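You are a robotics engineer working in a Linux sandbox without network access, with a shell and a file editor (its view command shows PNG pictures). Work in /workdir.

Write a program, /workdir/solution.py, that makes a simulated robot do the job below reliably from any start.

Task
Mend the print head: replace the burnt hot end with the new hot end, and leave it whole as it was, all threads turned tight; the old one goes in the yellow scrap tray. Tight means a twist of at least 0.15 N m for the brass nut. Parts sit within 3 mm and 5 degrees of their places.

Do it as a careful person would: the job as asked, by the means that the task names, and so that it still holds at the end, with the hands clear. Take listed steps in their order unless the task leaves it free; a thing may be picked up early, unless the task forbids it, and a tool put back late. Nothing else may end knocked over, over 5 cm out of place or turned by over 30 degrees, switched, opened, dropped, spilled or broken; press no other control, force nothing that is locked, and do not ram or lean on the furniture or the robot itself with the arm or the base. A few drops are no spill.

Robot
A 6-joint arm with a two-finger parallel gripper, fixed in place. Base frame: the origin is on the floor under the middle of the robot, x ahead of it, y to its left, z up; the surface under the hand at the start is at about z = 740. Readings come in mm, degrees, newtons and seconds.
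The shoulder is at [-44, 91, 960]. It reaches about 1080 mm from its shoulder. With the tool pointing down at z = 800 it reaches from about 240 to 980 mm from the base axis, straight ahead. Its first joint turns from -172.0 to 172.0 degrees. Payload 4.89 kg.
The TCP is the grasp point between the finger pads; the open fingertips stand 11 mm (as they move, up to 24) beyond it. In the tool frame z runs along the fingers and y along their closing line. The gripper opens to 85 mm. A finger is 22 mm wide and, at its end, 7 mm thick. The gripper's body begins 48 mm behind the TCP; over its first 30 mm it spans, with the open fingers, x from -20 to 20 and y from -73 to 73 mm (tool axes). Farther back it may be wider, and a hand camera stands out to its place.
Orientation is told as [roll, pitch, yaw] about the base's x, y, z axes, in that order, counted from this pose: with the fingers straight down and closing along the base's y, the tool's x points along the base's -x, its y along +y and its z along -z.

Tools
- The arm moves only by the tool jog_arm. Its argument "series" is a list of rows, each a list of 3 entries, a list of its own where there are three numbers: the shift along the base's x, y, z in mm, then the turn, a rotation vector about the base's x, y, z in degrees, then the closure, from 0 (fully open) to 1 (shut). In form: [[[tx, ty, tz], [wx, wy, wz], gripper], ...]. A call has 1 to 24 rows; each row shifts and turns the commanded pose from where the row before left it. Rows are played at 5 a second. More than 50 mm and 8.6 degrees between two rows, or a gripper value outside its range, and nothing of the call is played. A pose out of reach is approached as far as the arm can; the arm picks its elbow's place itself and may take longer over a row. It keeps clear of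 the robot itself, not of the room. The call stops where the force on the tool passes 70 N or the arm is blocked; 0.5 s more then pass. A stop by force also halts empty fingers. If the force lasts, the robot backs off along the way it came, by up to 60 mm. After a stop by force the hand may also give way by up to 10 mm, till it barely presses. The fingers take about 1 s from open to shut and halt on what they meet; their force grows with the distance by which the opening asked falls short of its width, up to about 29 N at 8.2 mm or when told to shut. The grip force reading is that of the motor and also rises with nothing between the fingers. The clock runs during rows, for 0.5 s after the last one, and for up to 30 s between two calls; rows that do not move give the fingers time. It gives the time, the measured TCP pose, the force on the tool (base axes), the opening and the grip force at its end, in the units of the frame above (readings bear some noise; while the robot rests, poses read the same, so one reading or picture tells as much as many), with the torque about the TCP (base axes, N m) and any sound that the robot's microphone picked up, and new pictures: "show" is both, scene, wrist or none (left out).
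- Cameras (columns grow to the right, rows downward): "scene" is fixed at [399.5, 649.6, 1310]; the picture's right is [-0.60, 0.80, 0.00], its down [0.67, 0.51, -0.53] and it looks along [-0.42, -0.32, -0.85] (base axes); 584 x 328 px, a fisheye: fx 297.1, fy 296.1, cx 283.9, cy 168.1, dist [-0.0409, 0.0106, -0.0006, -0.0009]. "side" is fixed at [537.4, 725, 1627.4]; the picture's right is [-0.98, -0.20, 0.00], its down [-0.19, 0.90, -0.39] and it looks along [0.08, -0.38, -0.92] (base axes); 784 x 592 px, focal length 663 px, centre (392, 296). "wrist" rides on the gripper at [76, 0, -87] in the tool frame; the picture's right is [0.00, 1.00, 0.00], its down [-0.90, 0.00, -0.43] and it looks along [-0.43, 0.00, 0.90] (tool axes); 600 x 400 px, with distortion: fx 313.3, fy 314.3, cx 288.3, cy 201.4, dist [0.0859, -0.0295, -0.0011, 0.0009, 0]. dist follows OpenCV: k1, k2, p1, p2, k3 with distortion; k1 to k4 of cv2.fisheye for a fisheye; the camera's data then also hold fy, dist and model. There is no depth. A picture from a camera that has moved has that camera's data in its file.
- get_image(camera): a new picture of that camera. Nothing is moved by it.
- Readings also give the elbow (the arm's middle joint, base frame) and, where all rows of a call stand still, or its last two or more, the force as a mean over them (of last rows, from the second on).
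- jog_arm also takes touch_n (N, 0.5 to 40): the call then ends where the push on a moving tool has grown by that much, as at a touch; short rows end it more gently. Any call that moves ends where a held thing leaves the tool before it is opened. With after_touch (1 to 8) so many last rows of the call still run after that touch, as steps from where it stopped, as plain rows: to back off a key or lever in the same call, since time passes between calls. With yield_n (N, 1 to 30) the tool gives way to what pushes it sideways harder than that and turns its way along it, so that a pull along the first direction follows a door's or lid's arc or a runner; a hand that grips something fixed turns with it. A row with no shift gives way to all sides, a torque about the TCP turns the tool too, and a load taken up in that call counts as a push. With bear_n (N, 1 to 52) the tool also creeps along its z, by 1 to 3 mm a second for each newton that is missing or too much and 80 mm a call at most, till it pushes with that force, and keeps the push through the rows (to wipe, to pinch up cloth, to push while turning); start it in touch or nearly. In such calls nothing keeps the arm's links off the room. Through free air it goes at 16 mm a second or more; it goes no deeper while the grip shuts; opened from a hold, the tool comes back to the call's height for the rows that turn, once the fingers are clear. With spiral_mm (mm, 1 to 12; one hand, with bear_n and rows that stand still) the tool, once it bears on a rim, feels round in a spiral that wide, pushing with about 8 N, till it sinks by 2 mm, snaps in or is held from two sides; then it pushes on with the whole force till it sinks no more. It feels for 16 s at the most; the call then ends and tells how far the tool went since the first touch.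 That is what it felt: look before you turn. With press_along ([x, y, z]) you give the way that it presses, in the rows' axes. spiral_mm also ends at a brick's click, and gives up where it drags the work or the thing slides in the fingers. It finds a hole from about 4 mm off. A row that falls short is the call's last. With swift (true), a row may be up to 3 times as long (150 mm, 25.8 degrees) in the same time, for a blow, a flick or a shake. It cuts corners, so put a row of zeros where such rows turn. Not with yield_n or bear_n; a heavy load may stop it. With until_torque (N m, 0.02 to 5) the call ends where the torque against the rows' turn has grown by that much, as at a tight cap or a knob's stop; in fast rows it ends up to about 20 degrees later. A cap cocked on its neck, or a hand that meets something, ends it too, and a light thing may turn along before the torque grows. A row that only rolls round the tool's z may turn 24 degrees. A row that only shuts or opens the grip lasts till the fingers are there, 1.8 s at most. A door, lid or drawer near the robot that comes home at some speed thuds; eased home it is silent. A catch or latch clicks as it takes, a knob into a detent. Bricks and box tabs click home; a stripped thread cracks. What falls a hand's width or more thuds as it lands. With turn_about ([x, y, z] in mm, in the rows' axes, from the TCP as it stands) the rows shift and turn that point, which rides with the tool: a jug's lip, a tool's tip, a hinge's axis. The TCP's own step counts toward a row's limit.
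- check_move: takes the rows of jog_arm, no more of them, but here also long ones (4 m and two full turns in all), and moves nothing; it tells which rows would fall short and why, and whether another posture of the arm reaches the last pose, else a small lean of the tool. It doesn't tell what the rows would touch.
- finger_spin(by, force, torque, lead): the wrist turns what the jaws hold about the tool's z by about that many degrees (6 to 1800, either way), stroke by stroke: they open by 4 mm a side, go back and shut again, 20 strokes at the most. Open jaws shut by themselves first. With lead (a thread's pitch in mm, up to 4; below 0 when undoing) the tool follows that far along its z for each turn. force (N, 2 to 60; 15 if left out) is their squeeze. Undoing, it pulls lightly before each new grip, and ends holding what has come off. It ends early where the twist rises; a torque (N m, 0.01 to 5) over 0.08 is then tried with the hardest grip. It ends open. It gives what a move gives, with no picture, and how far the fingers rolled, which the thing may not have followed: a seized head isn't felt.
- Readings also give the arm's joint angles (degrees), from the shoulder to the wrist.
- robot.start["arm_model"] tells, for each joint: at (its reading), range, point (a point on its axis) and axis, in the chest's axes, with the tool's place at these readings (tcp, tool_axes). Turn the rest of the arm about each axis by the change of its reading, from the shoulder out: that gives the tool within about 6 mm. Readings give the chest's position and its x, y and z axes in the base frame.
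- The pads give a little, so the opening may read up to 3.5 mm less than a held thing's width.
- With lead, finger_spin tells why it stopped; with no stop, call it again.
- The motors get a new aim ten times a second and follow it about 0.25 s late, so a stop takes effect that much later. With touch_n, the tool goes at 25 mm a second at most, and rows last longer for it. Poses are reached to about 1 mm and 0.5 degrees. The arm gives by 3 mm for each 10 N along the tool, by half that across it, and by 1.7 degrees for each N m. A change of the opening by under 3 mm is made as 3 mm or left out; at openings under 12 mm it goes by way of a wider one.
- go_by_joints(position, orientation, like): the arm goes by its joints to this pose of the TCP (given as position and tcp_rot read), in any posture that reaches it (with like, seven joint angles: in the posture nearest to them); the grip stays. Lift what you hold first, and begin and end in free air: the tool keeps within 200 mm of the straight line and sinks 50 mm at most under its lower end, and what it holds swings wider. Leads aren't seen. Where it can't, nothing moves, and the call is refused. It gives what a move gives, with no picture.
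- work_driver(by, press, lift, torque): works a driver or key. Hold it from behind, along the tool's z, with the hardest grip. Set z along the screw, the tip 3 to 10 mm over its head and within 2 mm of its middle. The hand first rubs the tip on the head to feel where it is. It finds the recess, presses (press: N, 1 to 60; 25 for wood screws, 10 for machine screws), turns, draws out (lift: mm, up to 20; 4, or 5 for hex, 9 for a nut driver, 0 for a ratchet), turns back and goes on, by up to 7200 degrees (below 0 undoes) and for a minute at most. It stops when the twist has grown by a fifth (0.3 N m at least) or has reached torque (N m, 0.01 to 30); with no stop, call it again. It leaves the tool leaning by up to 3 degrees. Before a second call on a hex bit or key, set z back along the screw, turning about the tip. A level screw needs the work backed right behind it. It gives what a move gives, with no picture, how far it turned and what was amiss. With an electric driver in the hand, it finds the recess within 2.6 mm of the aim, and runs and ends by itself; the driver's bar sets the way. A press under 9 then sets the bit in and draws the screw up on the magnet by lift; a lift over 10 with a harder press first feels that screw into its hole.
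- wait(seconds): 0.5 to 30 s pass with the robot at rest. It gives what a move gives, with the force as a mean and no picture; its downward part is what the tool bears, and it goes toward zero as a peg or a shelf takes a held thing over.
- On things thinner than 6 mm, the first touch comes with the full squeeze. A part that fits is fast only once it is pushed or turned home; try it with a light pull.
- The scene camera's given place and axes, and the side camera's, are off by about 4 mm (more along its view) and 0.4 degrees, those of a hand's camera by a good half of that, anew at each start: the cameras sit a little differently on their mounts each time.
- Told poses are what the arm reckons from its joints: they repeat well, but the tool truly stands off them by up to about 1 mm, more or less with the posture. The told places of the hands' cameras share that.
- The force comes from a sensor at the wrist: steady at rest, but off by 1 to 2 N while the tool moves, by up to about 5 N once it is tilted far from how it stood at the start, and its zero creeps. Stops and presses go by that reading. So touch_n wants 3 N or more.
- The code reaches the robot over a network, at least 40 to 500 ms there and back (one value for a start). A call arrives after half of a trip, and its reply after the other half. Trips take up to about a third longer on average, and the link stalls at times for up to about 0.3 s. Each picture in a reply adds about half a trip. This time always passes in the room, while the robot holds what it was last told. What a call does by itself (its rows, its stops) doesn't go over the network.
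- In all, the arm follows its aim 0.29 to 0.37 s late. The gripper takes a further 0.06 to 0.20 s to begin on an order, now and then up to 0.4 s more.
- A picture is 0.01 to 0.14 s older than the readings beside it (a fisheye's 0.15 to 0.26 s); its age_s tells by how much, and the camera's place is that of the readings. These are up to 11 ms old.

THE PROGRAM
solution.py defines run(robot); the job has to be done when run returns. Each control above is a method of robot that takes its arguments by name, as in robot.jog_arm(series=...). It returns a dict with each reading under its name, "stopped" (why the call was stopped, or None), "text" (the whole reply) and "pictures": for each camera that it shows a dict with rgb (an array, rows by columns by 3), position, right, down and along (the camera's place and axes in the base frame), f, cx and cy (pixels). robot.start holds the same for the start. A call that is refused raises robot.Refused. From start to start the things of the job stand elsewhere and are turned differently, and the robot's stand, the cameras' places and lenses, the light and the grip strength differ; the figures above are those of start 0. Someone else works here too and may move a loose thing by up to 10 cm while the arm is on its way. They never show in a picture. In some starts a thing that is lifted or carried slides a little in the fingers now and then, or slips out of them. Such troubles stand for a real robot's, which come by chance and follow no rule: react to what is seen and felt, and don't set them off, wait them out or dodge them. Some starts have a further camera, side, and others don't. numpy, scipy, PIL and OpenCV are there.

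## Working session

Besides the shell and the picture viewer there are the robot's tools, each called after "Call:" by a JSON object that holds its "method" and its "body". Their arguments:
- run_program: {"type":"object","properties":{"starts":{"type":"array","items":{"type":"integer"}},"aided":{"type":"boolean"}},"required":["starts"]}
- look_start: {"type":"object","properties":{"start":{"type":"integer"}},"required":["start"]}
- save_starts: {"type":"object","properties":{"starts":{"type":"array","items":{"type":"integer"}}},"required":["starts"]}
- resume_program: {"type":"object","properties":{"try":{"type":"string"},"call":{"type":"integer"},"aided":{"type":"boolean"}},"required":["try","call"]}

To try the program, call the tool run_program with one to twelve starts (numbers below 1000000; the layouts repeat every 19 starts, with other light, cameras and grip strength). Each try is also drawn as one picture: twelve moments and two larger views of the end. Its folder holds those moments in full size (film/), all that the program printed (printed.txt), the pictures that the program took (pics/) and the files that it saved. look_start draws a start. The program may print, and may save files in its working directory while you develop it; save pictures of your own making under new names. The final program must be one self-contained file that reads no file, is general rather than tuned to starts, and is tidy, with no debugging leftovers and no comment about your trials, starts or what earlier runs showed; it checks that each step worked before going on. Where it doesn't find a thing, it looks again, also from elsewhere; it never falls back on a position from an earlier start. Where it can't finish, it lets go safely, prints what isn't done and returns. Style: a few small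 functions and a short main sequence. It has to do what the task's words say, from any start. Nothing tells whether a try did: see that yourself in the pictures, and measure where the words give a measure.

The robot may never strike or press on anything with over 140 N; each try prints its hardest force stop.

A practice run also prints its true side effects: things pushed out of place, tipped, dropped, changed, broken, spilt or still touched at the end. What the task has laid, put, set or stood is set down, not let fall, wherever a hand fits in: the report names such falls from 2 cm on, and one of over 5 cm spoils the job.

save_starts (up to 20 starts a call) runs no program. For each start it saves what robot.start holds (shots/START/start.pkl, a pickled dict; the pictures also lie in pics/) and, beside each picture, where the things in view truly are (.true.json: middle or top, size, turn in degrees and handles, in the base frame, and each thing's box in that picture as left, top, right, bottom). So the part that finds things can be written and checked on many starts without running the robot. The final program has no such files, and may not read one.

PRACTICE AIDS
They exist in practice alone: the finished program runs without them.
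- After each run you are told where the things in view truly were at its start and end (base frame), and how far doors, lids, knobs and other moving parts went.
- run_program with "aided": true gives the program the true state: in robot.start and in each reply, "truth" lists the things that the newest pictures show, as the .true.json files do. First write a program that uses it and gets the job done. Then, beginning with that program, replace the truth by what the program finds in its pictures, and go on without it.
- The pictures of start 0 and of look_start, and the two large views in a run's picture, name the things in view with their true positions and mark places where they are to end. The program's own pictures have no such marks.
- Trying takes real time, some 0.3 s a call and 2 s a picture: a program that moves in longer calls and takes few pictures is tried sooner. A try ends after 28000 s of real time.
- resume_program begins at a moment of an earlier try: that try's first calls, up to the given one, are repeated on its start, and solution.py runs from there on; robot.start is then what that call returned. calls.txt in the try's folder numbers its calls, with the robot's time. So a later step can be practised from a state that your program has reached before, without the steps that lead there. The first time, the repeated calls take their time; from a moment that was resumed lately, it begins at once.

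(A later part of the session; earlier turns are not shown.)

```bash
cd /workdir && sed -n 1,480p solution.py
```

```text
"""Replace the burnt hot end of a print head with the new one.

The wrist camera finds every part by fitting a solid model to the picture's edges; the fingers
move each part with guarded approaches, and each step is checked before the next begins.
Lengths are in mm, angles in degrees, poses are 4 x 4 matrices in the base frame.
"""
from dataclasses import dataclass
from functools import lru_cache
from itertools import chain, islice, product
from operator import itemgetter

import cv2
import numpy as np
from scipy.ndimage import gaussian_filter, map_coordinates
from scipy.optimize import least_squares
from scipy.spatial import ConvexHull
from scipy.spatial.transform import Rotation


class Failure(Exception):
    """The job cannot go on."""


# ---------------------------------------------------------------- poses

def placed(turn, position=(0, 0, 0)):
    matrix = np.eye(4)
    matrix[:3, :3], matrix[:3, 3] = turn, position
    return matrix


def pose(position=(0, 0, 0), yaw=0.0, pitch=0.0, roll=0.0):
    return placed(Rotation.from_euler("xyz", [roll, pitch, yaw], degrees=True).as_matrix(), position)


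def rotation(vectors):
    return Rotation.from_rotvec(vectors, degrees=True).as_matrix()


def aligning(first, second):
    """A turn that brings one direction onto another."""
    return placed(Rotation.align_vectors([second], [first])[0].as_matrix())


DOWN = pose(pitch=180)
inverse = np.linalg.inv


def nudge(step):
    """A small move, given as three shifts and three turns."""
    return pose(step[:3], step[5], step[4], step[3])


def raised(matrix, height):
    return pose((0, 0, height)) @ matrix


def at_height(matrix, z):
    return raised(matrix, z - matrix[2, 3])


def apply(matrix, points):
    return np.asarray(points, float) @ matrix[:3, :3].T + matrix[:3, 3]


def unit(vectors):
    return vectors / (np.linalg.norm(vectors, axis=-1, keepdims=True) + 1e-9)


def heading(matrix):
    return np.degrees(np.arctan2(-matrix[0, 1], matrix[1, 1]))


def wrapped(angle, period=360):
    return (angle + period / 2) % period - period / 2


def turn_between(start, end):
    return Rotation.from_matrix(end[:3, :3] @ start[:3, :3].T).as_rotvec(degrees=True)


def angle_between(start, end):
    return np.linalg.norm(turn_between(start, end))


def gap(first, second, axes=3):
    return np.linalg.norm((first - second)[:axes, 3])


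def slant(direction, upright=(0, 0, 1)):
    return np.degrees(np.arccos(np.clip(direction @ np.transpose(upright), -1, 1)))


def grid(*ranges):
    return np.stack(np.meshgrid(*ranges), -1)


# ---------------------------------------------------------------- models of the things

COLOURS = {
    "wood": (205, 170, 120), "finger": (58, 54, 49), "grey": (84, 85, 86), "black": (26, 25, 25),
    "red": (135, 38, 41), "steel": (150, 147, 141), "dark": (52, 49, 47), "brass": (155, 118, 42),
    "bore": (47, 33, 16), "blue": (58, 100, 162), "fins": (115, 113, 108), "burnt": (46, 37, 31),
    "white": (215, 212, 202), "yellow": (220, 170, 20),
}
WOOD, FINGER = 0, 1
BLACK_LEVEL = 20.0
PAINTS = np.array(list(COLOURS.values())) + BLACK_LEVEL
OPPONENTS = np.array([[0.2, 0.2, 0.2], [1, -1, 0], [0.5, 0.5, -1]]).T
TONES = np.log(PAINTS) @ OPPONENTS


def post(x, y, radius, zs, sides=16):
    return [(x + radius * np.cos(a), y + radius * np.sin(a), z)
            for a in np.arange(sides) * 2 * np.pi / sides for z in zs]


def rod(xs, radius, z=0.0):
    return [(x, y, z + h) for y, h, x in post(0, 0, radius, xs)]


def box(xs, ys, zs, corner=0.0):
    if not corner:
        return [(x, y, z) for x in xs for y in ys for z in zs]
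    return [point for x in (xs[0] + corner, xs[1] - corner) for y in (ys[0] + corner, ys[1] - corner)
            for point in post(x, y, corner, zs, 12)]


class Shape:
    """A rigid thing made of convex solids, each given as its colour and its corners."""

    def __init__(self, *solids):
        self.colours = np.array([list(COLOURS).index(colour) for colour, _ in solids])
        self.corners = np.vstack([corners for _, corners in solids])
        self.spans = np.cumsum([len(corners) for _, corners in solids])[:-1]
        self.centre = (self.corners.min(0) + self.corners.max(0)) / 2
        self.radius = np.linalg.norm(self.corners - self.centre, axis=1).max()
        self.planes, self.triangles, edges = [], [], []
        for colour, (_, corners) in zip(self.colours, solids):
            hull = ConvexHull(corners)
            self.planes.append(np.unique(hull.equations.round(5), axis=0).astype(np.float32))
            self.triangles.extend(hull.points[hull.simplices])
            for (i, k), j in np.ndenumerate(hull.neighbors):
                if i < j and hull.equations[i, :3] @ hull.equations[j, :3] < 0.9999:
                    edges.append((hull.points[np.delete(hull.simplices[i], k)], hull.equations[[i, j]], colour))
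        self.ends, self.faces, self.edge_colours = (np.array(column) for column in zip(*edges))

    def skin(self, spacing):
        """Points spread over the solids' faces."""
        shares = np.random.default_rng(0).dirichlet([0.6] * 3, 200)
        points = np.vstack([self.corners, *(shares @ np.array(self.triangles))])
        return points[np.unique((points / spacing).round() @ [1, 1e3, 1e6], return_index=True)[1]]

    def distance(self, points):
        """About how far points lie outside; below zero within."""
        return np.min([(points @ planes[:, :3].T + planes[:, 3]).max(-1) for planes in self.planes], axis=0)

    def outline(self, eye, spacing):
        """Points on the solids' contours as seen from eye, with their outward directions and colours."""
        facing = self.faces @ np.append(eye, 1) > 0
        edges = np.flatnonzero(facing[:, 0] != facing[:, 1])
        along = self.ends[edges, 1] - self.ends[edges, 0]
        lengths = np.linalg.norm(along, axis=1)
        marks = np.arange(spacing / 2, lengths.sum() - 1e-6, spacing)
        which = np.searchsorted(lengths.cumsum(), marks)
        edges, along = edges[which], along[which]
        points = self.ends[edges, 1] - unit(along) * (lengths.cumsum()[which] - marks)[:, None]
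        outward = unit(np.cross(along, points - eye))
        outward *= np.sign((outward * self.faces[edges, :, :3].sum(1)).sum(1))[:, None]
        return points, outward, self.edge_colours[edges]


def hot_end(block, metal, nozzle):
    return Shape((block, box((16.8, 26.8), (-7.7, 7.7), (-10.3, 10.3))), (nozzle, rod([28], 3.4) + rod([33.6], 0.7)),
                 (metal, rod((-13, 13.2), 11.2)), (metal, rod((-16.3, -13), 8)), (metal, rod((-22.6, -16.3), 6.3)),
                 (metal, rod((-26.4, -22.6), 8)))


def tray(colour, height):
    rim, foot = box((-65, 65), (-57.5, 57.5), [height], 12), box((-62, 62), (-54.5, 54.5), [0], 12)
    walls = [[point for point in rim + foot if side * point[axis] > limit]
             for axis, limit in ((0, 58), (1, 51)) for side in (-1, 1)]
    return Shape(*[(colour, solid) for solid in walls + [foot + box((-62, 62), (-54.5, 54.5), [4], 12)]])


def tip_length(width):
    """How far the fingertips stand beyond the TCP at this opening."""
    return float(np.interp(width, [0, 12, 25, 35, 42, 59, 72, 85], [23.7, 24.1, 23.7, 23, 22, 19.1, 15.5, 10.6]))


@lru_cache
def fingers(width):
    """The gripper at this opening, in the tool frame."""
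    tip, solids = tip_length(width), []
    for side in (-1, 1):
        def across(*offsets):
            return [side * (width / 2 + offset) for offset in offsets]
        solids += [
            box((-11, 11), across(0, 8), (tip - 39, tip)),
            box((-7, 7), across(5, 13), (tip - 9, tip - 6)) + box((-12, 12), across(2, 20), (tip - 58, tip - 44)),
            box((-15, 15), across(10, 36), (tip - 58, tip - 50)) + box((-19, 19), (side * 10, side * 70), (-80, -65))]
    return Shape(*[("finger", solid) for solid in solids])


# The head's origin lies on the table midway between its posts; x points to the nozzle, y to the nut.
HEAD = Shape(
    ("grey", box((-79.6, 55.2), (-72.3, 72.3), (0, 13.1))),
    ("black", box((-76.9, 32.6), (-55.7, 55.7), (27.7, 32.1))),
    ("red", box((-33.5, 29.4), (-51.7, 51.7), (32.1, 36.4))),
    ("steel", box((-75.7, -40.7), (-17.6, 17.6), (32.1, 39.1), 3)),
    ("black", box((-75.2, -41.2), (-17.1, 17.1), (39.1, 53.3), 3)),
    ("steel", box((-75.7, -40.7), (-17.6, 17.6), (53.3, 55.3), 3)),
    *[("dark", post(x, y, 2.3, (55.3, 57.4), 8)) for x in (-71.4, -45.2) for y in (-13.1, 13.1)],
    *[("steel", post(-55.4, y, 3.8, (32.1, 34.9), 8)) for y in (-40.4, 40.4)],
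    ("white", rod((-40.7, -29.7), 2.1, 47)),
    *[("red", box(xs, (side * inner, side * 14.7), (36.4, top)))
      for side in (-1, 1) for xs, inner, top in (((-12, 12), 11.5, 45.3), ((-22, -17), 6.5, 50))],
    *[("red", post(0, y, 6.9, (36.4, 66.6))) for y in (-43.1, 43.1)],
    ("steel", post(0, -43.1, 2.8, (66.6, 75.9), 8)),
    ("steel", post(0, 43.1, 2.8, (66.6, 80.2), 8)))
SHROUD = Shape(
    ("dark", box((-21, 21), (-21, 21), (20.2, 33))),
    ("dark", box((-10.9, 10.9), (-54.1, 54.1), (28.3, 33))),
    *[("dark", box((-12.8, 12.8), (side * 18.3, side * 21), (0, 20.2))) for side in (-1, 1)])
NUT = Shape(("brass", post(0, 0, 12.4, (4.2, 14), 20)), ("brass", post(0, 0, 7, (0, 4.2))),
            ("bore", post(0, 0, 3.2, (-0.05, 14.05), 12)))
NEW = hot_end("blue", "fins", "brass")
BURNT = hot_end("burnt", "burnt", "burnt")
SCRAP_TRAY = tray("yellow", 25)
SPARES_TRAY = tray("white", 12)
LEAFLET = Shape(("white", box((-3, 0), (-210, 210), [0]) + box((-153, -150), (-210, 210), [265])))
# What stands behind the fingers, in the tool frame: the palm, the camera, a box opposite it and the wrist.
HAND = Shape(("finger", box((-20, 20), (-38, 38), (-78, -48))), ("finger", box((52, 100), (-25, 25), (-125, -72))),
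             ("finger", box((-64, 0), (-25, 25), (-135, -85))), ("finger", post(0, 0, 42, (-200, -82)))).skin(8)


# ---------------------------------------------------------------- seeing

SHADOW = np.array([0.3, 0, 0])   # the tone that a shadow takes away
PATCH = 112


def cast(eye, rays, scene):
    """Depth (in ray lengths) and colour of what each ray meets first in a list of (shape, pose)."""
    depth, colour = np.full(len(rays), np.inf), np.full(len(rays), WOOD)
    for shape, place in scene:
        start = apply(inverse(place), eye).astype(np.float32)
        ways = (rays @ place[:3, :3]).astype(np.float32)
        near = np.flatnonzero(np.linalg.norm(np.cross(unit(ways), shape.centre - start), axis=1) < shape.radius)
        ways = ways[near].T
        for planes, paint in zip(shape.planes, shape.colours) if len(near) else ():
            slope = planes[:, :3] @ ways
            slope[slope == 0] = 1e-9
            reach = -(planes[:, :3] @ start + planes[:, 3])[:, None] / slope
            enter = np.where(slope < 0, reach, 0).max(0)
            hit = (enter < np.where(slope > 0, reach, np.inf).min(0)) & (enter < depth[near]) & (enter > 0)
            depth[near[hit]], colour[near[hit]] = enter[hit], paint
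    return depth, colour


def from_above(points, scene):
    """Height and colour of the uppermost thing over each point of an (x, y) grid."""
    flat = points.reshape(-1, 2)
    eye = np.append(flat.mean(0), 9000)
    depth, colour = cast(eye, np.column_stack([flat, np.zeros(len(flat))]) - eye, scene)
    return 9000 * (1 - depth.reshape(points.shape[:2])), colour.reshape(points.shape[:2])


def clearance(points, scene, table):
    """How far points lie from the table and from the things on it."""
    distances = [shape.distance(apply(inverse(place), points)) for shape, place in scene]
    return np.min([points[..., 2] - table, *distances], axis=0)


def widened(image, reach):
    return cv2.dilate(np.float32(image), cv2.getStructuringElement(cv2.MORPH_ELLIPSE, (2 * int(reach) + 1,) * 2))


def nearest_cells(places, image):
    """Rows and columns of the image's cells next to these (x, y) places."""
    index = np.clip(places.round(), 0, np.array(image.shape[1::-1]) - 1).astype(int)
    return index[..., 1], index[..., 0]


def likeness(tones, colour):
    """How much pixels look like a colour, from 0 to 1."""
    tolerance = np.append(0.24, 0.1 + 0.22 * np.abs(TONES[colour, 1:]))
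    return np.exp(-0.5 * (((tones - TONES[colour]) / tolerance) ** 2).sum(-1)).astype(np.float32)


def white_balance(rgb):
    """Gains that give the table, which fills the middle of a picture from high up, its model colour."""
    pixels = rgb[len(rgb) // 4:len(rgb) * 3 // 5].reshape(-1, 3) + BLACK_LEVEL
    woody = likeness(np.log(pixels) @ OPPONENTS, WOOD)
    return PAINTS[WOOD] / np.median(pixels[woody > 0.3 * np.percentile(woody, 90)], 0)


class View:
    """A picture of the wrist camera with its geometry."""

    def __init__(self, picture, tool, width, mount, gains):
        self.image = ((cv2.GaussianBlur(picture["rgb"].astype(np.float32), (0, 0), 0.7) + BLACK_LEVEL)
                      * np.float32(gains))
        self.lens = np.array([[picture["f"], 0, picture["cx"]], [0, picture["fy"], picture["cy"]], [0, 0, 1]])
        self.dist = np.array(picture["dist"], float)
        self.camera = np.eye(4)
        self.camera[:3] = np.transpose([picture[key] for key in ("right", "down", "along", "position")])
        self.camera = self.camera @ mount
        self.tool = tool
        self.hand = (fingers(round(width)), tool)

    @property
    def eye(self):
        return self.camera[:3, 3]

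    def project(self, points):
        local = apply(inverse(self.camera), points)
        x, y = np.moveaxis(np.clip(local[..., :2] / np.maximum(local[..., 2:], 1), -1.2, 1.2), -1, 0)
        k1, k2, p1, p2, k3 = self.dist
        rr = x * x + y * y
        gain = 1 + rr * (k1 + rr * (k2 + rr * k3))
        bent = np.stack([x * gain + 2 * p1 * x * y + p2 * (rr + 2 * x * x),
                         y * gain + 2 * p2 * x * y + p1 * (rr + 2 * y * y)], -1)
        return bent * self.lens.diagonal()[:2] + self.lens[:2, 2]

    def rays(self, pixels):
        flat = cv2.undistortPoints(np.reshape(pixels, (-1, 1, 2)).astype(float), self.lens, self.dist)[:, 0]
        return np.column_stack([flat, np.ones(len(flat))]) @ self.camera[:3, :3].T

    def inside(self, pixels):
        return ((pixels >= 2) & (pixels < np.array(self.image.shape[1::-1]) - 3)).all(-1)

    def sample(self, pixels):
        return cv2.remap(self.image, pixels.astype(np.float32), None, cv2.INTER_LINEAR,
                         borderMode=cv2.BORDER_REPLICATE)

    def flatten(self, points, z):
        """The picture's tones at a grid of (x, y) points on a level plane, and which of them are in sight."""
        points = np.dstack([points, np.full(points.shape[:2], z)])
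        pixels = self.project(points)
        seen = self.inside(pixels)
        seen[seen] = cast(self.eye, points[seen] - self.eye, [self.hand])[1] != FINGER
        return np.log(self.sample(pixels)) @ OPPONENTS, seen


def edges_of(view, shape, place, scene, reach):
    """A shape's visible contour: points, normals in the picture, and the offsets and strengths of edges nearby."""
    eye = apply(inverse(place), view.eye)
    pixel = np.linalg.norm(eye) / view.lens[0, 0]
    points, outward, colour = shape.outline(eye, 3 * pixel)
    inner, outer = (apply(place, points + side * 1.5 * pixel * outward) for side in (-1, 1))
    depth, seen = cast(view.eye, np.vstack([inner, outer]) - view.eye, [(shape, place), view.hand] + scene)
    (depth_in, depth_out), (seen_in, seen_out) = np.split(depth, 2), np.split(seen, 2)
    step = 2 * (PAINTS[seen_out] - PAINTS[seen_in]) / (PAINTS[seen_out] + PAINTS[seen_in]) @ OPPONENTS
    contrast = np.linalg.norm(step, axis=1)
    centre = view.project(apply(place, points))
    keep = ((seen_in == colour) & (depth_in > 0.95) & (depth_out > 0.995) & (seen_out != FINGER)
            & (contrast > 0.3) & view.inside(centre))
    if keep.sum() < 12:
        return None
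    normal = unit(view.project(outer) - view.project(inner))[keep]
    offsets = np.arange(-reach - 1.5, reach + 1.6, 0.5)
    line = view.sample(centre[keep, None] + offsets[:, None] * normal[:, None])
    change = (line[:, 4:] - line[:, :-4]) / line.mean(1, keepdims=True) @ OPPONENTS
    rise = (change * unit(step[keep])[:, None]).sum(-1) / contrast[keep, None]
    before, here, after = rise[:, :-2], rise[:, 1:-1], rise[:, 2:]
    peak = (here > before) & (here >= after) & (here > 0)
    spots = offsets[3:-3] + 0.25 * peak * (before - after) / np.minimum(before + after - 2 * here, -1e-6)
    return points[keep], normal, spots, peak * np.minimum(2 * here, 1) ** 2


def slopes_of(view, place, points, normals):
    """How far contour points move across the contour for each small move of the thing, then of the camera."""
    moves = [nudge(step) for step in 0.01 * np.eye(6)]
    places = [place @ move for move in moves] + [view.camera @ inverse(view.camera @ move) @ place for move in moves]
    start = view.project(apply(place, points))
    return np.transpose([((view.project(apply(moved, points)) - start) * normals).sum(1) / 0.01 for moved in places])


def align(slopes, spots, strengths, spread, so_far, reach):
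    """The step in the unknowns that brings contour points onto edges, and the share of points that find one."""
    step = np.zeros(len(spread))
    for blur in np.geomspace(reach / 2, 0.7, 12):
        votes = strengths * np.exp(-0.5 * ((spots - (slopes @ step)[:, None]) / blur) ** 2)
        support = votes.sum(1) / (votes.sum(1) + 0.1)
        aims = (votes * spots).sum(1) / (votes.sum(1) + 1e-9)
        weighted = slopes.T * support / (2 * blur) ** 2
        step = np.linalg.solve(weighted @ slopes + np.diag(spread ** -2.0), weighted @ aims - so_far / spread ** 2)
    return step, support.mean()


def spread_in(place, spread):
    """How far a pose may be off along and about its own axes, given that for the axes in which it is told."""
    return (np.reshape(spread, (2, 3)) @ np.abs(place[:3, :3])).ravel()


def fit(views, shape, place, scene, spread, reaches=(12, 6, 3)):
    """Refine a pose on the edges; spread tells how far each of its six values may be off.

    With six more values the camera's place on its mount is refined too.
    Returns the pose, the support that it has in the edges and the correction of the mount.
    """
    spread = np.maximum(np.append(spread, np.zeros(12 - len(spread))), 1e-3)
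    total, mount, support = np.zeros(12), np.eye(4), 0.0
    for reach in reaches:
        found = [(view, edges_of(view, shape, place, scene, reach)) for view in views]
        found = [(slopes_of(view, place, *edges[:2]), *edges[2:]) for view, edges in found if edges]
        if not found:
            return place, 0.0, mount
        step, support = align(*(np.vstack(column) for column in zip(*found)), spread, total, reach)
        total, place, mount = total + step, place @ nudge(step[:6]), mount @ nudge(step[6:])
        for view in views:
            view.camera = view.camera @ nudge(step[6:])
    return place, support, mount


def colour_match(view, shape, place, scene):
    """How well the picture shows the shape's main colours where they should be, from 0 to 1."""
    corners = view.project(apply(place, shape.corners))
    pixels = grid(*np.linspace(corners.min(0), corners.max(0), 36).T).reshape(-1, 2)
    rays = view.rays(pixels)
    depth, colour = cast(view.eye, rays, [(shape, place)])
    seen = (depth < cast(view.eye, rays, [view.hand] + scene)[0]) & view.inside(pixels)
    if seen.sum() < 0.3 * np.isfinite(depth).sum() + 1:
        return 0.0
    tones = np.log(view.sample(pixels[None]))[0] @ OPPONENTS
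    return min(likeness(tones[seen & (colour == c)], c).mean() for c in main_colours(colour[seen]))


def judge(views, shape, guess, scene, spread, reaches=(12, 6, 3)):
    """The shape's pose near the guess, and how well the pictures bear it out."""
    place, support, _ = fit(views, shape, guess, scene, spread, reaches)
    return place, support * np.mean([colour_match(view, shape, place, scene) for view in views])


def main_colours(colours):
    return [c for c in np.unique(colours) if c != WOOD and (colours == c).sum() > 0.1 * (colours != WOOD).sum()]


def correlate(image, pattern, yaw):
    """How well a square pattern, turned by yaw, fits the image at each pixel."""
    turn = cv2.getRotationMatrix2D((len(pattern) // 2,) * 2, -float(yaw), 1)
    return cv2.filter2D(np.float32(image), -1, cv2.warpAffine(np.float32(pattern), turn, pattern.shape),
                        borderType=cv2.BORDER_CONSTANT)


def candidates(view, shape, rest, period, count=3):
    """Scores and poses at which the picture resembles the shape, lying like rest but for its place and heading."""
    corners = apply(rest, shape.corners)
    cell = (view.eye[2] - corners[:, 2].mean()) / 130
    ahead = view.camera[:3, 2]
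    points = grid(*[np.arange(-170, 171) * cell] * 2) + (view.eye - ahead * 130 * cell / ahead[2])[:2]
    half = int(np.linalg.norm(corners[:, :2], axis=1).max() / cell) + 5
    patch = grid(*[np.arange(-half, half + 1) * cell] * 2)
    heights, plan = from_above(patch, [(shape, rest)])
    ring = (cv2.dilate(np.uint8(plan != WOOD), np.ones((9, 9))) > 0) & (plan == WOOD)
    yaws, colours = np.arange(0, period, 12), main_colours(plan)
    scores = np.ones((len(yaws), *points.shape[:2]), np.float32)
    for colour in colours:
        tones, seen = view.flatten(points, np.median(heights[plan == colour]))
        alike = likeness(tones, colour) * seen
        pattern = (plan == colour) / (plan == colour).sum() - 0.7 * ring / ring.sum()
        scores *= np.maximum([correlate(alike, pattern, yaw) for yaw in yaws], 0.01)
    for _ in range(count):
        k, row, column = best = np.unravel_index(scores.argmax(), scores.shape)
        yield scores[best] ** (1 / len(colours)), pose((*points[row, column], 0), yaws[k]) @ rest
        near = np.linalg.norm(points - points[row, column], axis=-1) < half * cell * 0.6
        scores[np.abs(wrapped(yaws - yaws[k], period)) < 40] *= ~near


def pale_edge(view, points, z, length, outwards):
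    """The pose of the best straight edge in a level grid of points behind which, seen from outwards, all is white."""
    tones, seen = view.flatten(points, z)
    paler, cell = TONES[list(COLOURS).index("white")] - TONES[WOOD], points[0, 1, 0] - points[0, 0, 0]
    along_y, along_x = np.gradient(gaussian_filter(tones @ paler / (paler @ paler), 1.5), cell)
    fall = -16 * (along_x * np.cos(np.radians(outwards)) + along_y * np.sin(np.radians(outwards)))
    fall = np.clip(fall, -1, 1) * (1 - widened(~seen, 4))
    line = np.zeros((int(length / cell) + 1,) * 2)
    line[:, len(line) // 2 - 1:len(line) // 2 + 2] = 1
    yaws = outwards + np.arange(-45, 46, 1.5)
```

```bash
cd /workdir && sed -n 481,960p solution.py
```

```text
    scores = np.array([correlate(fall, line, yaw) for yaw in yaws])
    k, row, column = np.unravel_index(scores.argmax(), scores.shape)
    return pose((*points[row, column], z), yaws[k])


class Evidence:
    """For each colour of a shape, where a picture shows it (up to 1) rather than the known scene (down to -1)."""

    def __init__(self, view, shape, scene, table):
        self.view, size = view, view.image.shape[1::-1]
        pixels = grid(*[np.arange(0.5, length, 2) for length in size])
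        rays = view.rays(pixels)
        depth, expected = cast(view.eye, rays, [view.hand] + scene)
        self.heights, expected = (
            cv2.resize(np.float32(layer).reshape(pixels.shape[:2]), size, interpolation=cv2.INTER_NEAREST)
            for layer in (np.where(expected == WOOD, table, view.eye[2] + rays[:, 2] * depth), expected))
        tones = np.log(view.image) @ OPPONENTS
        con = np.max([np.maximum(likeness(tones, colour), 0.7 * likeness(tones + SHADOW, colour))
                      * widened(expected == colour, 3) for colour in np.unique(expected).astype(int)], axis=0)
        pros = {colour: likeness(tones, colour) for colour in shape.colours}
        in_sight = 1 - widened(expected == FINGER, 8)
        self.images = {colour: (pro - con) / (pro + con + 0.04) * in_sight for colour, pro in pros.items()}

    def at(self, points, colour):
        """The evidence that this colour fills the points; none where they are out of sight."""
        pixels = self.view.project(points)
        index = nearest_cells(pixels, self.heights)
        return self.images[colour][index] * (points[..., 2] > self.heights[index]) * self.view.inside(pixels)

    def focus(self, middle, reach):
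        """Keep a small patch round a point, without what may hide that point."""
        scale = PATCH / 2 / reach * np.linalg.norm(self.view.eye - middle) / self.view.lens[0, 0]
        self.zoom = np.column_stack([scale * np.eye(2), PATCH / 2 - scale * self.view.project(middle)])
        least = np.where(widened(self.heights, 2) < middle[2], -1, 0).astype(np.float32)
        self.patches = {colour: cv2.warpAffine(np.maximum(image, least), self.zoom, (PATCH, PATCH))
                        for colour, image in self.images.items()}

    def covered(self, shape, corners):
        """The evidence under the shape's silhouette, for each of many sets of its corners."""
        pixels = (8 * (self.view.project(corners) @ self.zoom[:, :2] + self.zoom[:, 2])).round().astype(np.int32)
        solids, sums = np.split(pixels, shape.spans, axis=1), np.zeros(len(corners))
        for (colour, patch), i in product(self.patches.items(), range(len(corners))):
            mask = np.zeros((PATCH, PATCH), np.float32)
            for k in np.flatnonzero(shape.colours == colour):
                cv2.fillConvexPoly(mask, cv2.convexHull(solids[k][i]), 1, shift=3)
            sums[i] += np.vdot(mask, patch)
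        return sums


def evolve(score, turns, centres, strides):
    """The best pose that random trials find, starting from many and dropping the poor ones as the steps shrink."""
    chance, scores = np.random.default_rng(0), score(turns, centres)
    for count, rounds, step in ((120, 12, 1.0), (40, 40, 0.6), (16, 70, 0.3), (6, 80, 0.12)):
        best = np.argsort(-scores)[:count]
        turns, centres, scores = turns[best], centres[best], scores[best]
        for _ in range(rounds):
            steps = chance.normal(0, step, (count, 6)) * (chance.random((count, 6)) < 0.6) * strides
            new_turns, new_centres = rotation(steps[:, 3:]) @ turns, centres + steps[:, :3]
            new_scores = score(new_turns, new_centres)
            won = new_scores > scores
            turns[won], centres[won], scores[won] = new_turns[won], new_centres[won], new_scores[won]
    return placed(turns[scores.argmax()], centres[scores.argmax()])


def search(views, shape, spot, scene, table):
    """Poses near a spot, flat and then askew, at which a shape fills the silhouettes in several pictures."""
    voxel, reach, chance = 2 + shape.radius / 30, shape.radius + 25, np.random.default_rng(0)
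    corner = np.append(spot[:2, 3] - reach, table - 2 * voxel)
    points = grid(*[np.arange(low, high, voxel) for low, high in zip(corner, spot[:3, 3] + reach)]).swapaxes(0, 1)
    room = clearance(points, scene, table)
    clues = [Evidence(view, shape, scene, table) for view in views]
    volume = np.mean([clue.at(points, shape.colours[0]) for clue in clues], axis=0)
    odds = np.maximum(gaussian_filter(np.where(room > 0, volume, -0.5), 1.5).ravel(), 1e-3) ** 6
    middles = chance.choice(points.reshape(-1, 3), 1200, p=odds / odds.sum())
    middle = np.median(middles, 0)
    for clue in clues:
        clue.focus(middle, 1.5 * shape.radius + 10)
    pivot = shape.corners[:shape.spans[0]].mean(0)
    corners, skin = shape.corners - pivot, shape.skin(shape.radius / 5) - pivot

    def score(turns, centres):
        backs = turns.swapaxes(1, 2)
        index = (skin @ backs + centres[:, None] - corner) / voxel
        hover = np.abs(map_coordinates(room, index.T, order=1, mode="nearest").min(0))
        covered = sum(clue.covered(shape, corners @ backs + centres[:, None]) for clue in clues)
        return covered - np.abs(covered) * 0.02 * np.clip(hover - 0.7, 0, 10)

    for tilt in (0, 1):
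        angles = chance.uniform(0, 4, (len(middles), 3))
        angles[:, :2] = angles[:, :2] if tilt else angles[:, :2].round()
        turns = Rotation.from_euler("xyz", 90 * angles, degrees=True).as_matrix()
        strides = np.array([1.5 + shape.radius / 15] * 3 + [14 * tilt, 14 * tilt, 14])
        guess = evolve(score, turns, (middles + middle) / 2, strides) @ pose(-pivot)
        spread = spread_in(guess, [2, 2, 1, 3 * tilt, 3 * tilt, 3])
        yield max((judge(views, shape, guess @ pose(yaw=end), scene, spread, (8, 4, 3)) for end in (0, 180)),
                  key=itemgetter(1))


# ---------------------------------------------------------------- moving

FULL_WIDTH = 85.0
WAIST = np.array([60.0, 0.0])   # the first joint's axis
LINK_RADIUS = 80.0
LINK_GIRTH = LINK_RADIUS * unit(np.array([(0, 0, -1)] + post(0, 0, 1, (-2, -0.7, 0), 12)))   # its lower half
STILL = [(np.zeros(3), np.zeros(3))] * 2


def bearing(matrix):
    x, y = matrix[:2, 3] - WAIST
    return np.degrees(np.arctan2(y, x))


def within_reach(matrix):
    """An upright pose of the tool, drawn towards the robot if the arm would have to stretch for it."""
    matrix, out = matrix.copy(), matrix[:2, 3] - WAIST
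    reach = np.hypot(100 + np.sqrt(760 ** 2 - (matrix[2, 3] - 718) ** 2), 130)
    matrix[:2, 3] = WAIST + unit(out) * min(np.linalg.norm(out), reach)
    return matrix


class Arm:
    """Straight moves of the tool, the fingers' opening and the arm's geometry."""

    def __init__(self, robot):
        self.robot, self.reading = robot, robot.start
        model = robot.start["arm_model"]
        self.real = np.ptp(model["range"], axis=1) > 0
        self.limits, self.axes = np.array(model["range"])[self.real], np.array(model["axis"])[self.real]
        self.pivots = np.array(model["point"])[self.real] + robot.start["chest position"]
        self.first_joints, self.first_tool = self.joints, self.tool
        self.opening, self.blocks = self.width, 0

    @property
    def tool(self):
        roll, pitch, yaw = self.reading["tcp_rot"]
        return pose(self.reading["position"], yaw, pitch, roll) @ DOWN

    @property
    def joints(self):
        return np.array(self.reading["joint angles"])[self.real]

    @property
    def width(self):
        return self.reading["width"]

    @property
    def stop(self):
        """Why the last move ended early, if it did."""
        return self.reading["stopped"] or ""

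    def skeleton(self, joints):
        """The joints' places and the tool's pose at these joint angles."""
        turns = rotation(self.axes * (joints - self.first_joints)[:, None])
        moved, places = np.eye(4), []
        for pivot, turn in zip(self.pivots, turns):
            places.append(apply(moved, pivot))
            moved = moved @ placed(turn, pivot - turn @ pivot)
        return np.array(places), moved @ self.first_tool

    def posture(self, target):
        """The joint angles that come nearest to a pose of the tool."""
        swing, guess = bearing(target) - bearing(self.first_tool), self.first_joints.copy()
        guess[[0, -1]] += swing, swing - heading(target) + heading(self.first_tool)
        joints = least_squares(lambda angles: ((self.skeleton(angles)[1] - target)[:3] * [200, 200, 200, 1]).ravel(),
                               guess, method="lm", max_nfev=150).x
        return np.append(joints[:-1], wrapped(joints[-1]))

    def reaches(self, target):
        joints = self.posture(target)
        spare = np.minimum(joints - self.limits[:, 0], self.limits[:, 1] - joints)
        return gap(self.skeleton(joints)[1], target) < 1 and spare.min() > 3

    def spine(self, target):
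        """Twelve points along each of the arm's links, from the shoulder on, at a pose of the tool."""
        places = self.skeleton(self.posture(target))[0]
        return np.vstack([np.linspace(start, end, 12) for start, end in zip(places[1:], places[2:])])

    def underside(self, target, skip):
        """Points on the underside of the arm's links at a pose of the tool, from that far along them on."""
        return (self.spine(target)[skip:-4, None] + LINK_GIRTH).reshape(-1, 3)

    def way(self, target, step):
        """Poses from here to the target, turning the way that keeps the last joint in its range."""
        start, change = self.tool, self.posture(target) - self.joints
        yaw = change[0] - change[-1]
        yaw += wrapped(heading(target) - heading(start) - yaw)
        first, last = (turn_between(pose(yaw=heading(end)) @ DOWN, end) for end in (start, target))
        count = int(max(gap(start, target) / step, (abs(yaw) + np.linalg.norm(last - first)) / 8)) + 2
        return [placed(rotation(first + share * (last - first)), (start + share * (target - start))[:3, 3])
                @ pose(yaw=heading(start) + share * yaw) @ DOWN for share in np.linspace(0, 1, count)]

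    def jog(self, steps, **options):
        """Play (shift, turn) steps; tells whether all of them ran."""
        closure = float(np.clip(1 - self.opening / FULL_WIDTH, 0, 1))
        for first in range(0, len(steps), 24):
            rows = [[shift.tolist(), turn.tolist(), closure] for shift, turn in steps[first:first + 24]]
            self.reading = self.robot.jog_arm(series=rows, **options)
            if "blocked" in self.stop:
                self.blocks += 1
                if self.blocks == 4:
                    raise Failure("the arm keeps meeting something")
            if self.stop:
                return False
        return True

    def follow(self, poses, step, **options):
        steps = []
        for start, end in zip([self.tool] + poses, poses):
            count = int(gap(start, end) / step) + 1
            steps += [((end - start)[:3, 3] / count, turn_between(start, end) / count)] * count
        return self.jog(steps, **options)

    def move(self, target, step=25.0, **options):
        return self.follow(self.way(target, step)[1:], step, **options)

    def settle(self, target):
        """Move to a pose nearby and take out what is left of the error; tells whether the tool is there."""
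        for _ in range(3):
            if gap(self.tool, target) < 0.7 and angle_between(self.tool, target) < 0.7:
                break
            if not self.move(target, step=15):
                return False
        return gap(self.tool, target) < 2

    def feel(self, target, step=3.0):
        """Move gently towards the target; tells how far short of it the move ended."""
        way = unit((target - self.tool)[:3, 3])
        self.move(target, step, touch_n=4)
        return (target - self.tool)[:3, 3] @ way

    def set_width(self, width):
        self.opening = width
        self.jog(STILL)

    def spin(self, by, **options):
        """Turn the nut between the fingers; tells why that stopped, if it did."""
        self.reading = self.robot.finger_spin(by=by, force=20, lead=float(np.sign(by)), **options)
        self.opening = self.width
        return self.stop


# ---------------------------------------------------------------- the things on the table

TABLE_GUESS = 740.0
CELL = 2.0
PLAN = grid(np.arange(-200, 1100, CELL), np.arange(-600, 1100, CELL))   # the cells of the height maps
TALLEST = 275.0    # the height taken for what is neither bare table nor a known thing
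MARGIN = 10.0      # the room kept round hand and part on their way
SURVEY_BEARINGS = (35, 48, 60, 22, 10, -15, 85, -40)
SURVEY_RADIUS, SURVEY_HEIGHT = 640.0, 410.0
LEVEL = np.array([15, 15, 0, 0, 0, 10])   # how far a thing that lies flat may be off where it is expected
X, Y, Z = np.eye(3)
SPOKES = [np.array(spoke) for spoke in post(0, 0, 1, [0], 24)]


@dataclass(eq=False)
class Thing:
    name: str
    shape: Shape
    period: int                  # the turn about its own z after which it looks the same
    place: np.ndarray = None     # where it was last seen
    lost: bool = False           # whether it may have left that place


@dataclass(eq=False)
class Part(Thing):
    seat: np.ndarray = None      # its pose in the head's frame when it is fitted
    grip: np.ndarray = None      # the tool's pose in its frame for fitting it
    width: float = 0.0           # its width in that grip
    holds: list = None           # all the ways to pinch it: point, closing line and width
    upright: list = None         # its directions that point up when it is ready for that grip
    halfway: list = None         # and those that point up when it is a quarter turn from that
    on_head: np.ndarray = None   # its pose in the head's frame while it is there

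    def facing(self, place, yaw):
        """Of the poses in which the part looks as at place, the one whose heading is nearest to yaw."""
        if self.period == 360 and place[2, 2] < 0:
            place = place @ pose(roll=180)
        return place @ pose(yaw=self.period * round(wrapped(yaw - heading(place)) / self.period))


def parts():
    nut = Part("brass nut", NUT, 6, seat=pose((0, 43.1, 72)), grip=pose((0, 0, 27), 90) @ DOWN, width=25,
               holds=[((0, 0, 7.5), spoke, 25) for spoke in SPOKES[:12]] + [((0, 0, 7), Z, 14)],
               upright=[Z], halfway=SPOKES)
    shroud = Part("fan shroud", SHROUD, 180, seat=pose((0, 0, 39)), grip=pose((0, 0, 45), 90) @ DOWN, width=42,
                  holds=[((0, 0, 26), X, 42), ((0, 0, 10), Y, 42), ((15, 0, 26), Y, 42), ((-15, 0, 26), Y, 42),
                         ((0, 36, 30), X, 22), ((0, -36, 30), X, 22)], upright=[Z], halfway=[X, -X])
    around = [np.roll(spoke, 1) for spoke in SPOKES]
    fins = [((x, 0, 0), line, width) for line in around[:12] for x, width in ((0, 22), (-25, 16))]
    old = Part("burnt hot end", BURNT, 360, seat=pose((0, 0, 47)), grip=pose((26.5, 0, 16.5)) @ DOWN, width=16,
               holds=fins, upright=around, halfway=[])
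    new = Part("new hot end", NEW, 360, seat=pose((0, 0, 47)), grip=pose((0, 0, 19.7)) @ DOWN, width=22,
               holds=fins + [((3.6, 0, 0), X, 60)], upright=[Z, -Z], halfway=[Y, -Y])
    for part in (nut, shroud, old):
        part.on_head = part.seat
    return nut, shroud, old, new


def cells(points):
    """Rows and columns of the height maps under these points."""
    return nearest_cells((points[..., :2] - PLAN[0, 0]) / CELL, PLAN)


def window(centre, reach):
    return tuple(slice(first, last + 1) for first, last in cells(centre[:2] + np.array([[-reach], [reach]])))


def headroom(relief, points):
    return (points[:, 2] - relief[cells(points)]).min()


@lru_cache
def finger_points(width):
    return fingers(round(width)).skin(4)


def hand_points(width):
    return np.vstack([finger_points(round(width)), HAND])


class Bench:
    """What is known about the things on the table, and the ways to look for them and to get past them."""

    def __init__(self, robot):
        self.arm = Arm(robot)
        self.table, self.mount, self.gains = TABLE_GUESS, np.eye(4), None
        self.bare = np.zeros(PLAN.shape[:2], bool)
        self.head, self.leaflet = Thing("print head", HEAD, 360), Thing("leaflet", LEAFLET, 360)
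        self.scrap, self.spares = Thing("scrap tray", SCRAP_TRAY, 180), Thing("spares tray", SPARES_TRAY, 180)
        self.bases = self.head, self.scrap, self.spares
        self.parts = self.nut, self.shroud, self.old, self.new = parts()
        self.held, self.in_hand, self.held_width, self.makeshift = None, None, 0.0, False

    def scene(self, *without):
        """Shapes and poses of the things whose places are known."""
        for part in self.parts:
            if part is self.held:
                part.place = self.arm.tool @ self.in_hand
            elif part.on_head is not None and self.head.place is not None:
                part.place = self.head.place @ part.on_head
        return [(thing.shape, thing.place) for thing in (*self.bases, *self.parts, self.leaflet)
                if thing.place is not None and not thing.lost and thing not in without]

    def tops(self, *without):
        """A height map of the table and the known things."""
        heights = np.full(self.bare.shape, self.table, np.float32)
        for shape, place in self.scene(*without):
            area = window(apply(place, shape.centre), shape.radius + CELL)
            heights[area] = np.maximum(heights[area], from_above(PLAN[area], [(shape, place)])[0])
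        return heights

    def explored(self, tops):
        """The cells that hold bare table, a known thing or something small."""
        return cv2.morphologyEx(np.uint8(self.bare | (tops > self.table + 1)), cv2.MORPH_CLOSE, np.ones((33, 33))) > 0

    def relief(self, without=None, margin=0.0):
        """A height map of all that may be in the way; the rest rises steeply from the edge of what is explored."""
        tops = self.tops(without)
        beyond = cv2.distanceTransform(np.uint8(~self.explored(tops)), cv2.DIST_L2, 5)
        return widened(np.maximum(tops, self.table + TALLEST * np.minimum(beyond / (100 / CELL), 1)), margin / CELL)

    def free_spots(self):
        """Bare, roomy spots on the table near the head, the best first; after a makeshift grasp chance has a say."""
        tops = self.tops(self.held, self.leaflet)
        explored = self.explored(tops)
        room, inland = (CELL * cv2.distanceTransform(np.uint8(area), cv2.DIST_L2, 5)
                        for area in (explored & (tops < self.table + 1), explored))
        room[np.linalg.norm(PLAN - WAIST, axis=-1) > 850] = 0
        away = np.linalg.norm(PLAN - self.head.place[:2, 3], axis=-1)
        merit = np.minimum(room, 90) + 0.3 * np.minimum(inland, 200) - 0.2 * away
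        merit += self.makeshift * PLAN @ np.random.uniform(-0.12, 0.12, 2)
        for _ in range(15):
            best = np.unravel_index(np.where(room > 60, merit, -np.inf).argmax(), room.shape)
            if room[best] > 60:
                yield pose((*PLAN[best], self.table))
                room[window(PLAN[best], 50)] = 0

    def clear(self, tool, width, relief, least=0.0, girth=LINK_RADIUS):
        """Whether the arm can take a pose with the hand that far over the relief and its links clear of things."""
        skip = 8 if self.leaflet.place is None else 12
        return (headroom(relief, apply(tool, hand_points(width))) >= least
                and self.arm.reaches(tool) and headroom(relief, self.arm.underside(tool, skip)) > 0
                and clearance(self.arm.spine(tool)[:12], self.scene(), self.table).min() > girth)

    def travel(self, target):
        """Go to a pose, or as low over it as keeps wrist, hand and part clear of everything."""
        relief = np.maximum(self.relief(self.held, MARGIN), self.table + 25) + MARGIN
        body = hand_points(self.arm.width)
        if self.held:
            body = np.vstack([body, apply(self.in_hand, self.held.shape.skin(4))])
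        way = self.arm.way(target, 15)
        lowest = np.array([tool[2, 3] - min(0, headroom(relief, apply(tool, body)),
                                            headroom(relief, self.arm.underside(tool, skip=16))) for tool in way])
        order = np.arange(len(way))
        heights = (lowest - 15 * np.abs(order - order[:, None])).max(1)
        self.arm.follow([*map(at_height, way, heights), at_height(target, lowest[-1])], 22)

    def look(self):
        picture = self.arm.robot.get_image(camera="wrist")["pictures"]["wrist"]
        if self.gains is None:
            self.gains = white_balance(picture["rgb"])
        return View(picture, self.arm.tool, self.arm.width, self.mount, self.gains)

    def look_from(self, target):
        """A picture from a pose, or from over it if that is too tight; it adds to what is known to be bare table."""
        relief = self.relief(self.held, MARGIN)
        for lift in range(0, 240, 30):
            station = within_reach(raised(target, lift))
            if self.clear(station, self.arm.width, relief, MARGIN) or station[2, 3] > self.table + TALLEST + 50:
                break
        if station[2, 3] > self.arm.tool[2, 3] + 5:
            self.travel(within_reach(at_height(self.arm.tool, station[2, 3])))
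        self.travel(station)
        view = self.look()
        area = window(view.eye, 1.3 * (view.eye[2] - self.table))
        tones, seen = view.flatten(PLAN[area], self.table)
        woody = seen & (np.abs(tones - TONES[WOOD] + (0.1, 0, 0)) < (0.5, 0.09, 0.16)).all(-1)
        self.bare[area] |= cv2.morphologyEx(np.uint8(woody), cv2.MORPH_OPEN, np.ones((7, 7))) > 0
        return view

    def look_at(self, place, height, yaw, back=0.0):
        """A picture of a place with the tool at this height over the table and this far short of it."""
        return self.look_from(pose((*place[:2, 3], self.table + height), yaw) @ pose((-back, 0, 0)) @ DOWN)

    def overviews(self, place=None):
        """Pictures from high up: of a place from three sides, then of the whole table."""
        for turn in (0, 120, -120) if place is not None else ():
            yield self.look_at(place, 260, bearing(place) + turn, 40)
        for angle in SURVEY_BEARINGS:
            yield self.look_from(pose(yaw=angle) @ pose((SURVEY_RADIUS, 0, self.table + SURVEY_HEIGHT)) @ DOWN)

    def detect(self, thing, view, height=0.0, sides=()):
        """Search a whole picture for a thing that lies flat, that high over the table; tells whether it is there.

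        A doubtful find gets a closer look from each of the sides.
        """
        riders = [part for part in self.parts if thing is self.head and part.on_head is not None]
        scene, finds = self.scene(thing, *riders), [(None, 0)]
        for score, guess in candidates(view, thing.shape, pose((0, 0, self.table + height)), thing.period):
            if score > 0.18:
                on_top = [(part.shape, guess @ part.on_head) for part in riders]
                finds.append(judge([view], thing.shape, guess, scene + on_top, LEVEL))
        place, quality = max(finds, key=itemgetter(1))
        if quality > 0.2:
            thing.place = place
        elif quality > 0.06 and sides:
            return self.detect(thing, self.look_at(place, 260, bearing(place) + sides[0], 40), height, sides[1:])
        return quality > 0.2

    def track(self, thing, view, spread=LEVEL):
        """Refresh the pose of a thing that should be where it was; tells whether it is."""
        scene = self.scene(thing)
        place, quality = judge([view], thing.shape, thing.place, scene, spread)
        there = gap(place, thing.place) < np.interp(quality, [0.08, 0.1, 0.25, 0.4], [0, 2.5, 3, 8])
        if there:
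            thing.place = place
        return there

    def find(self, *wanted):
        """Look for the head or the trays, first where they were last seen."""
        for view in self.overviews(wanted[0].place):
            wanted = [thing for thing in wanted if not self.detect(thing, view, sides=(0, 120))]
            if not wanted:
                return
        raise Failure(f"the {wanted[0].name} was not found")

    def find_leaflet(self):
        """Find the board that leans between the head and the robot, if there is one, by its foot on the table."""
        outwards = bearing(self.head.place)
        for back in (200, 280, 140):
            view = self.look_at(self.head.place, SURVEY_HEIGHT, outwards, back)
            guess = pale_edge(view, PLAN[window(view.tool[:3, 3], 400)], self.table, 420, outwards)
            place, support, _ = fit([view], LEAFLET, guess, self.scene(), 2 * LEVEL, (24, 12, 6, 3))
            if support > 0.45:
                self.leaflet.place = place
                return

    def hints(self, part, view):
        """Spots at which a picture shows something of the part's colours that the known things do not explain."""
```

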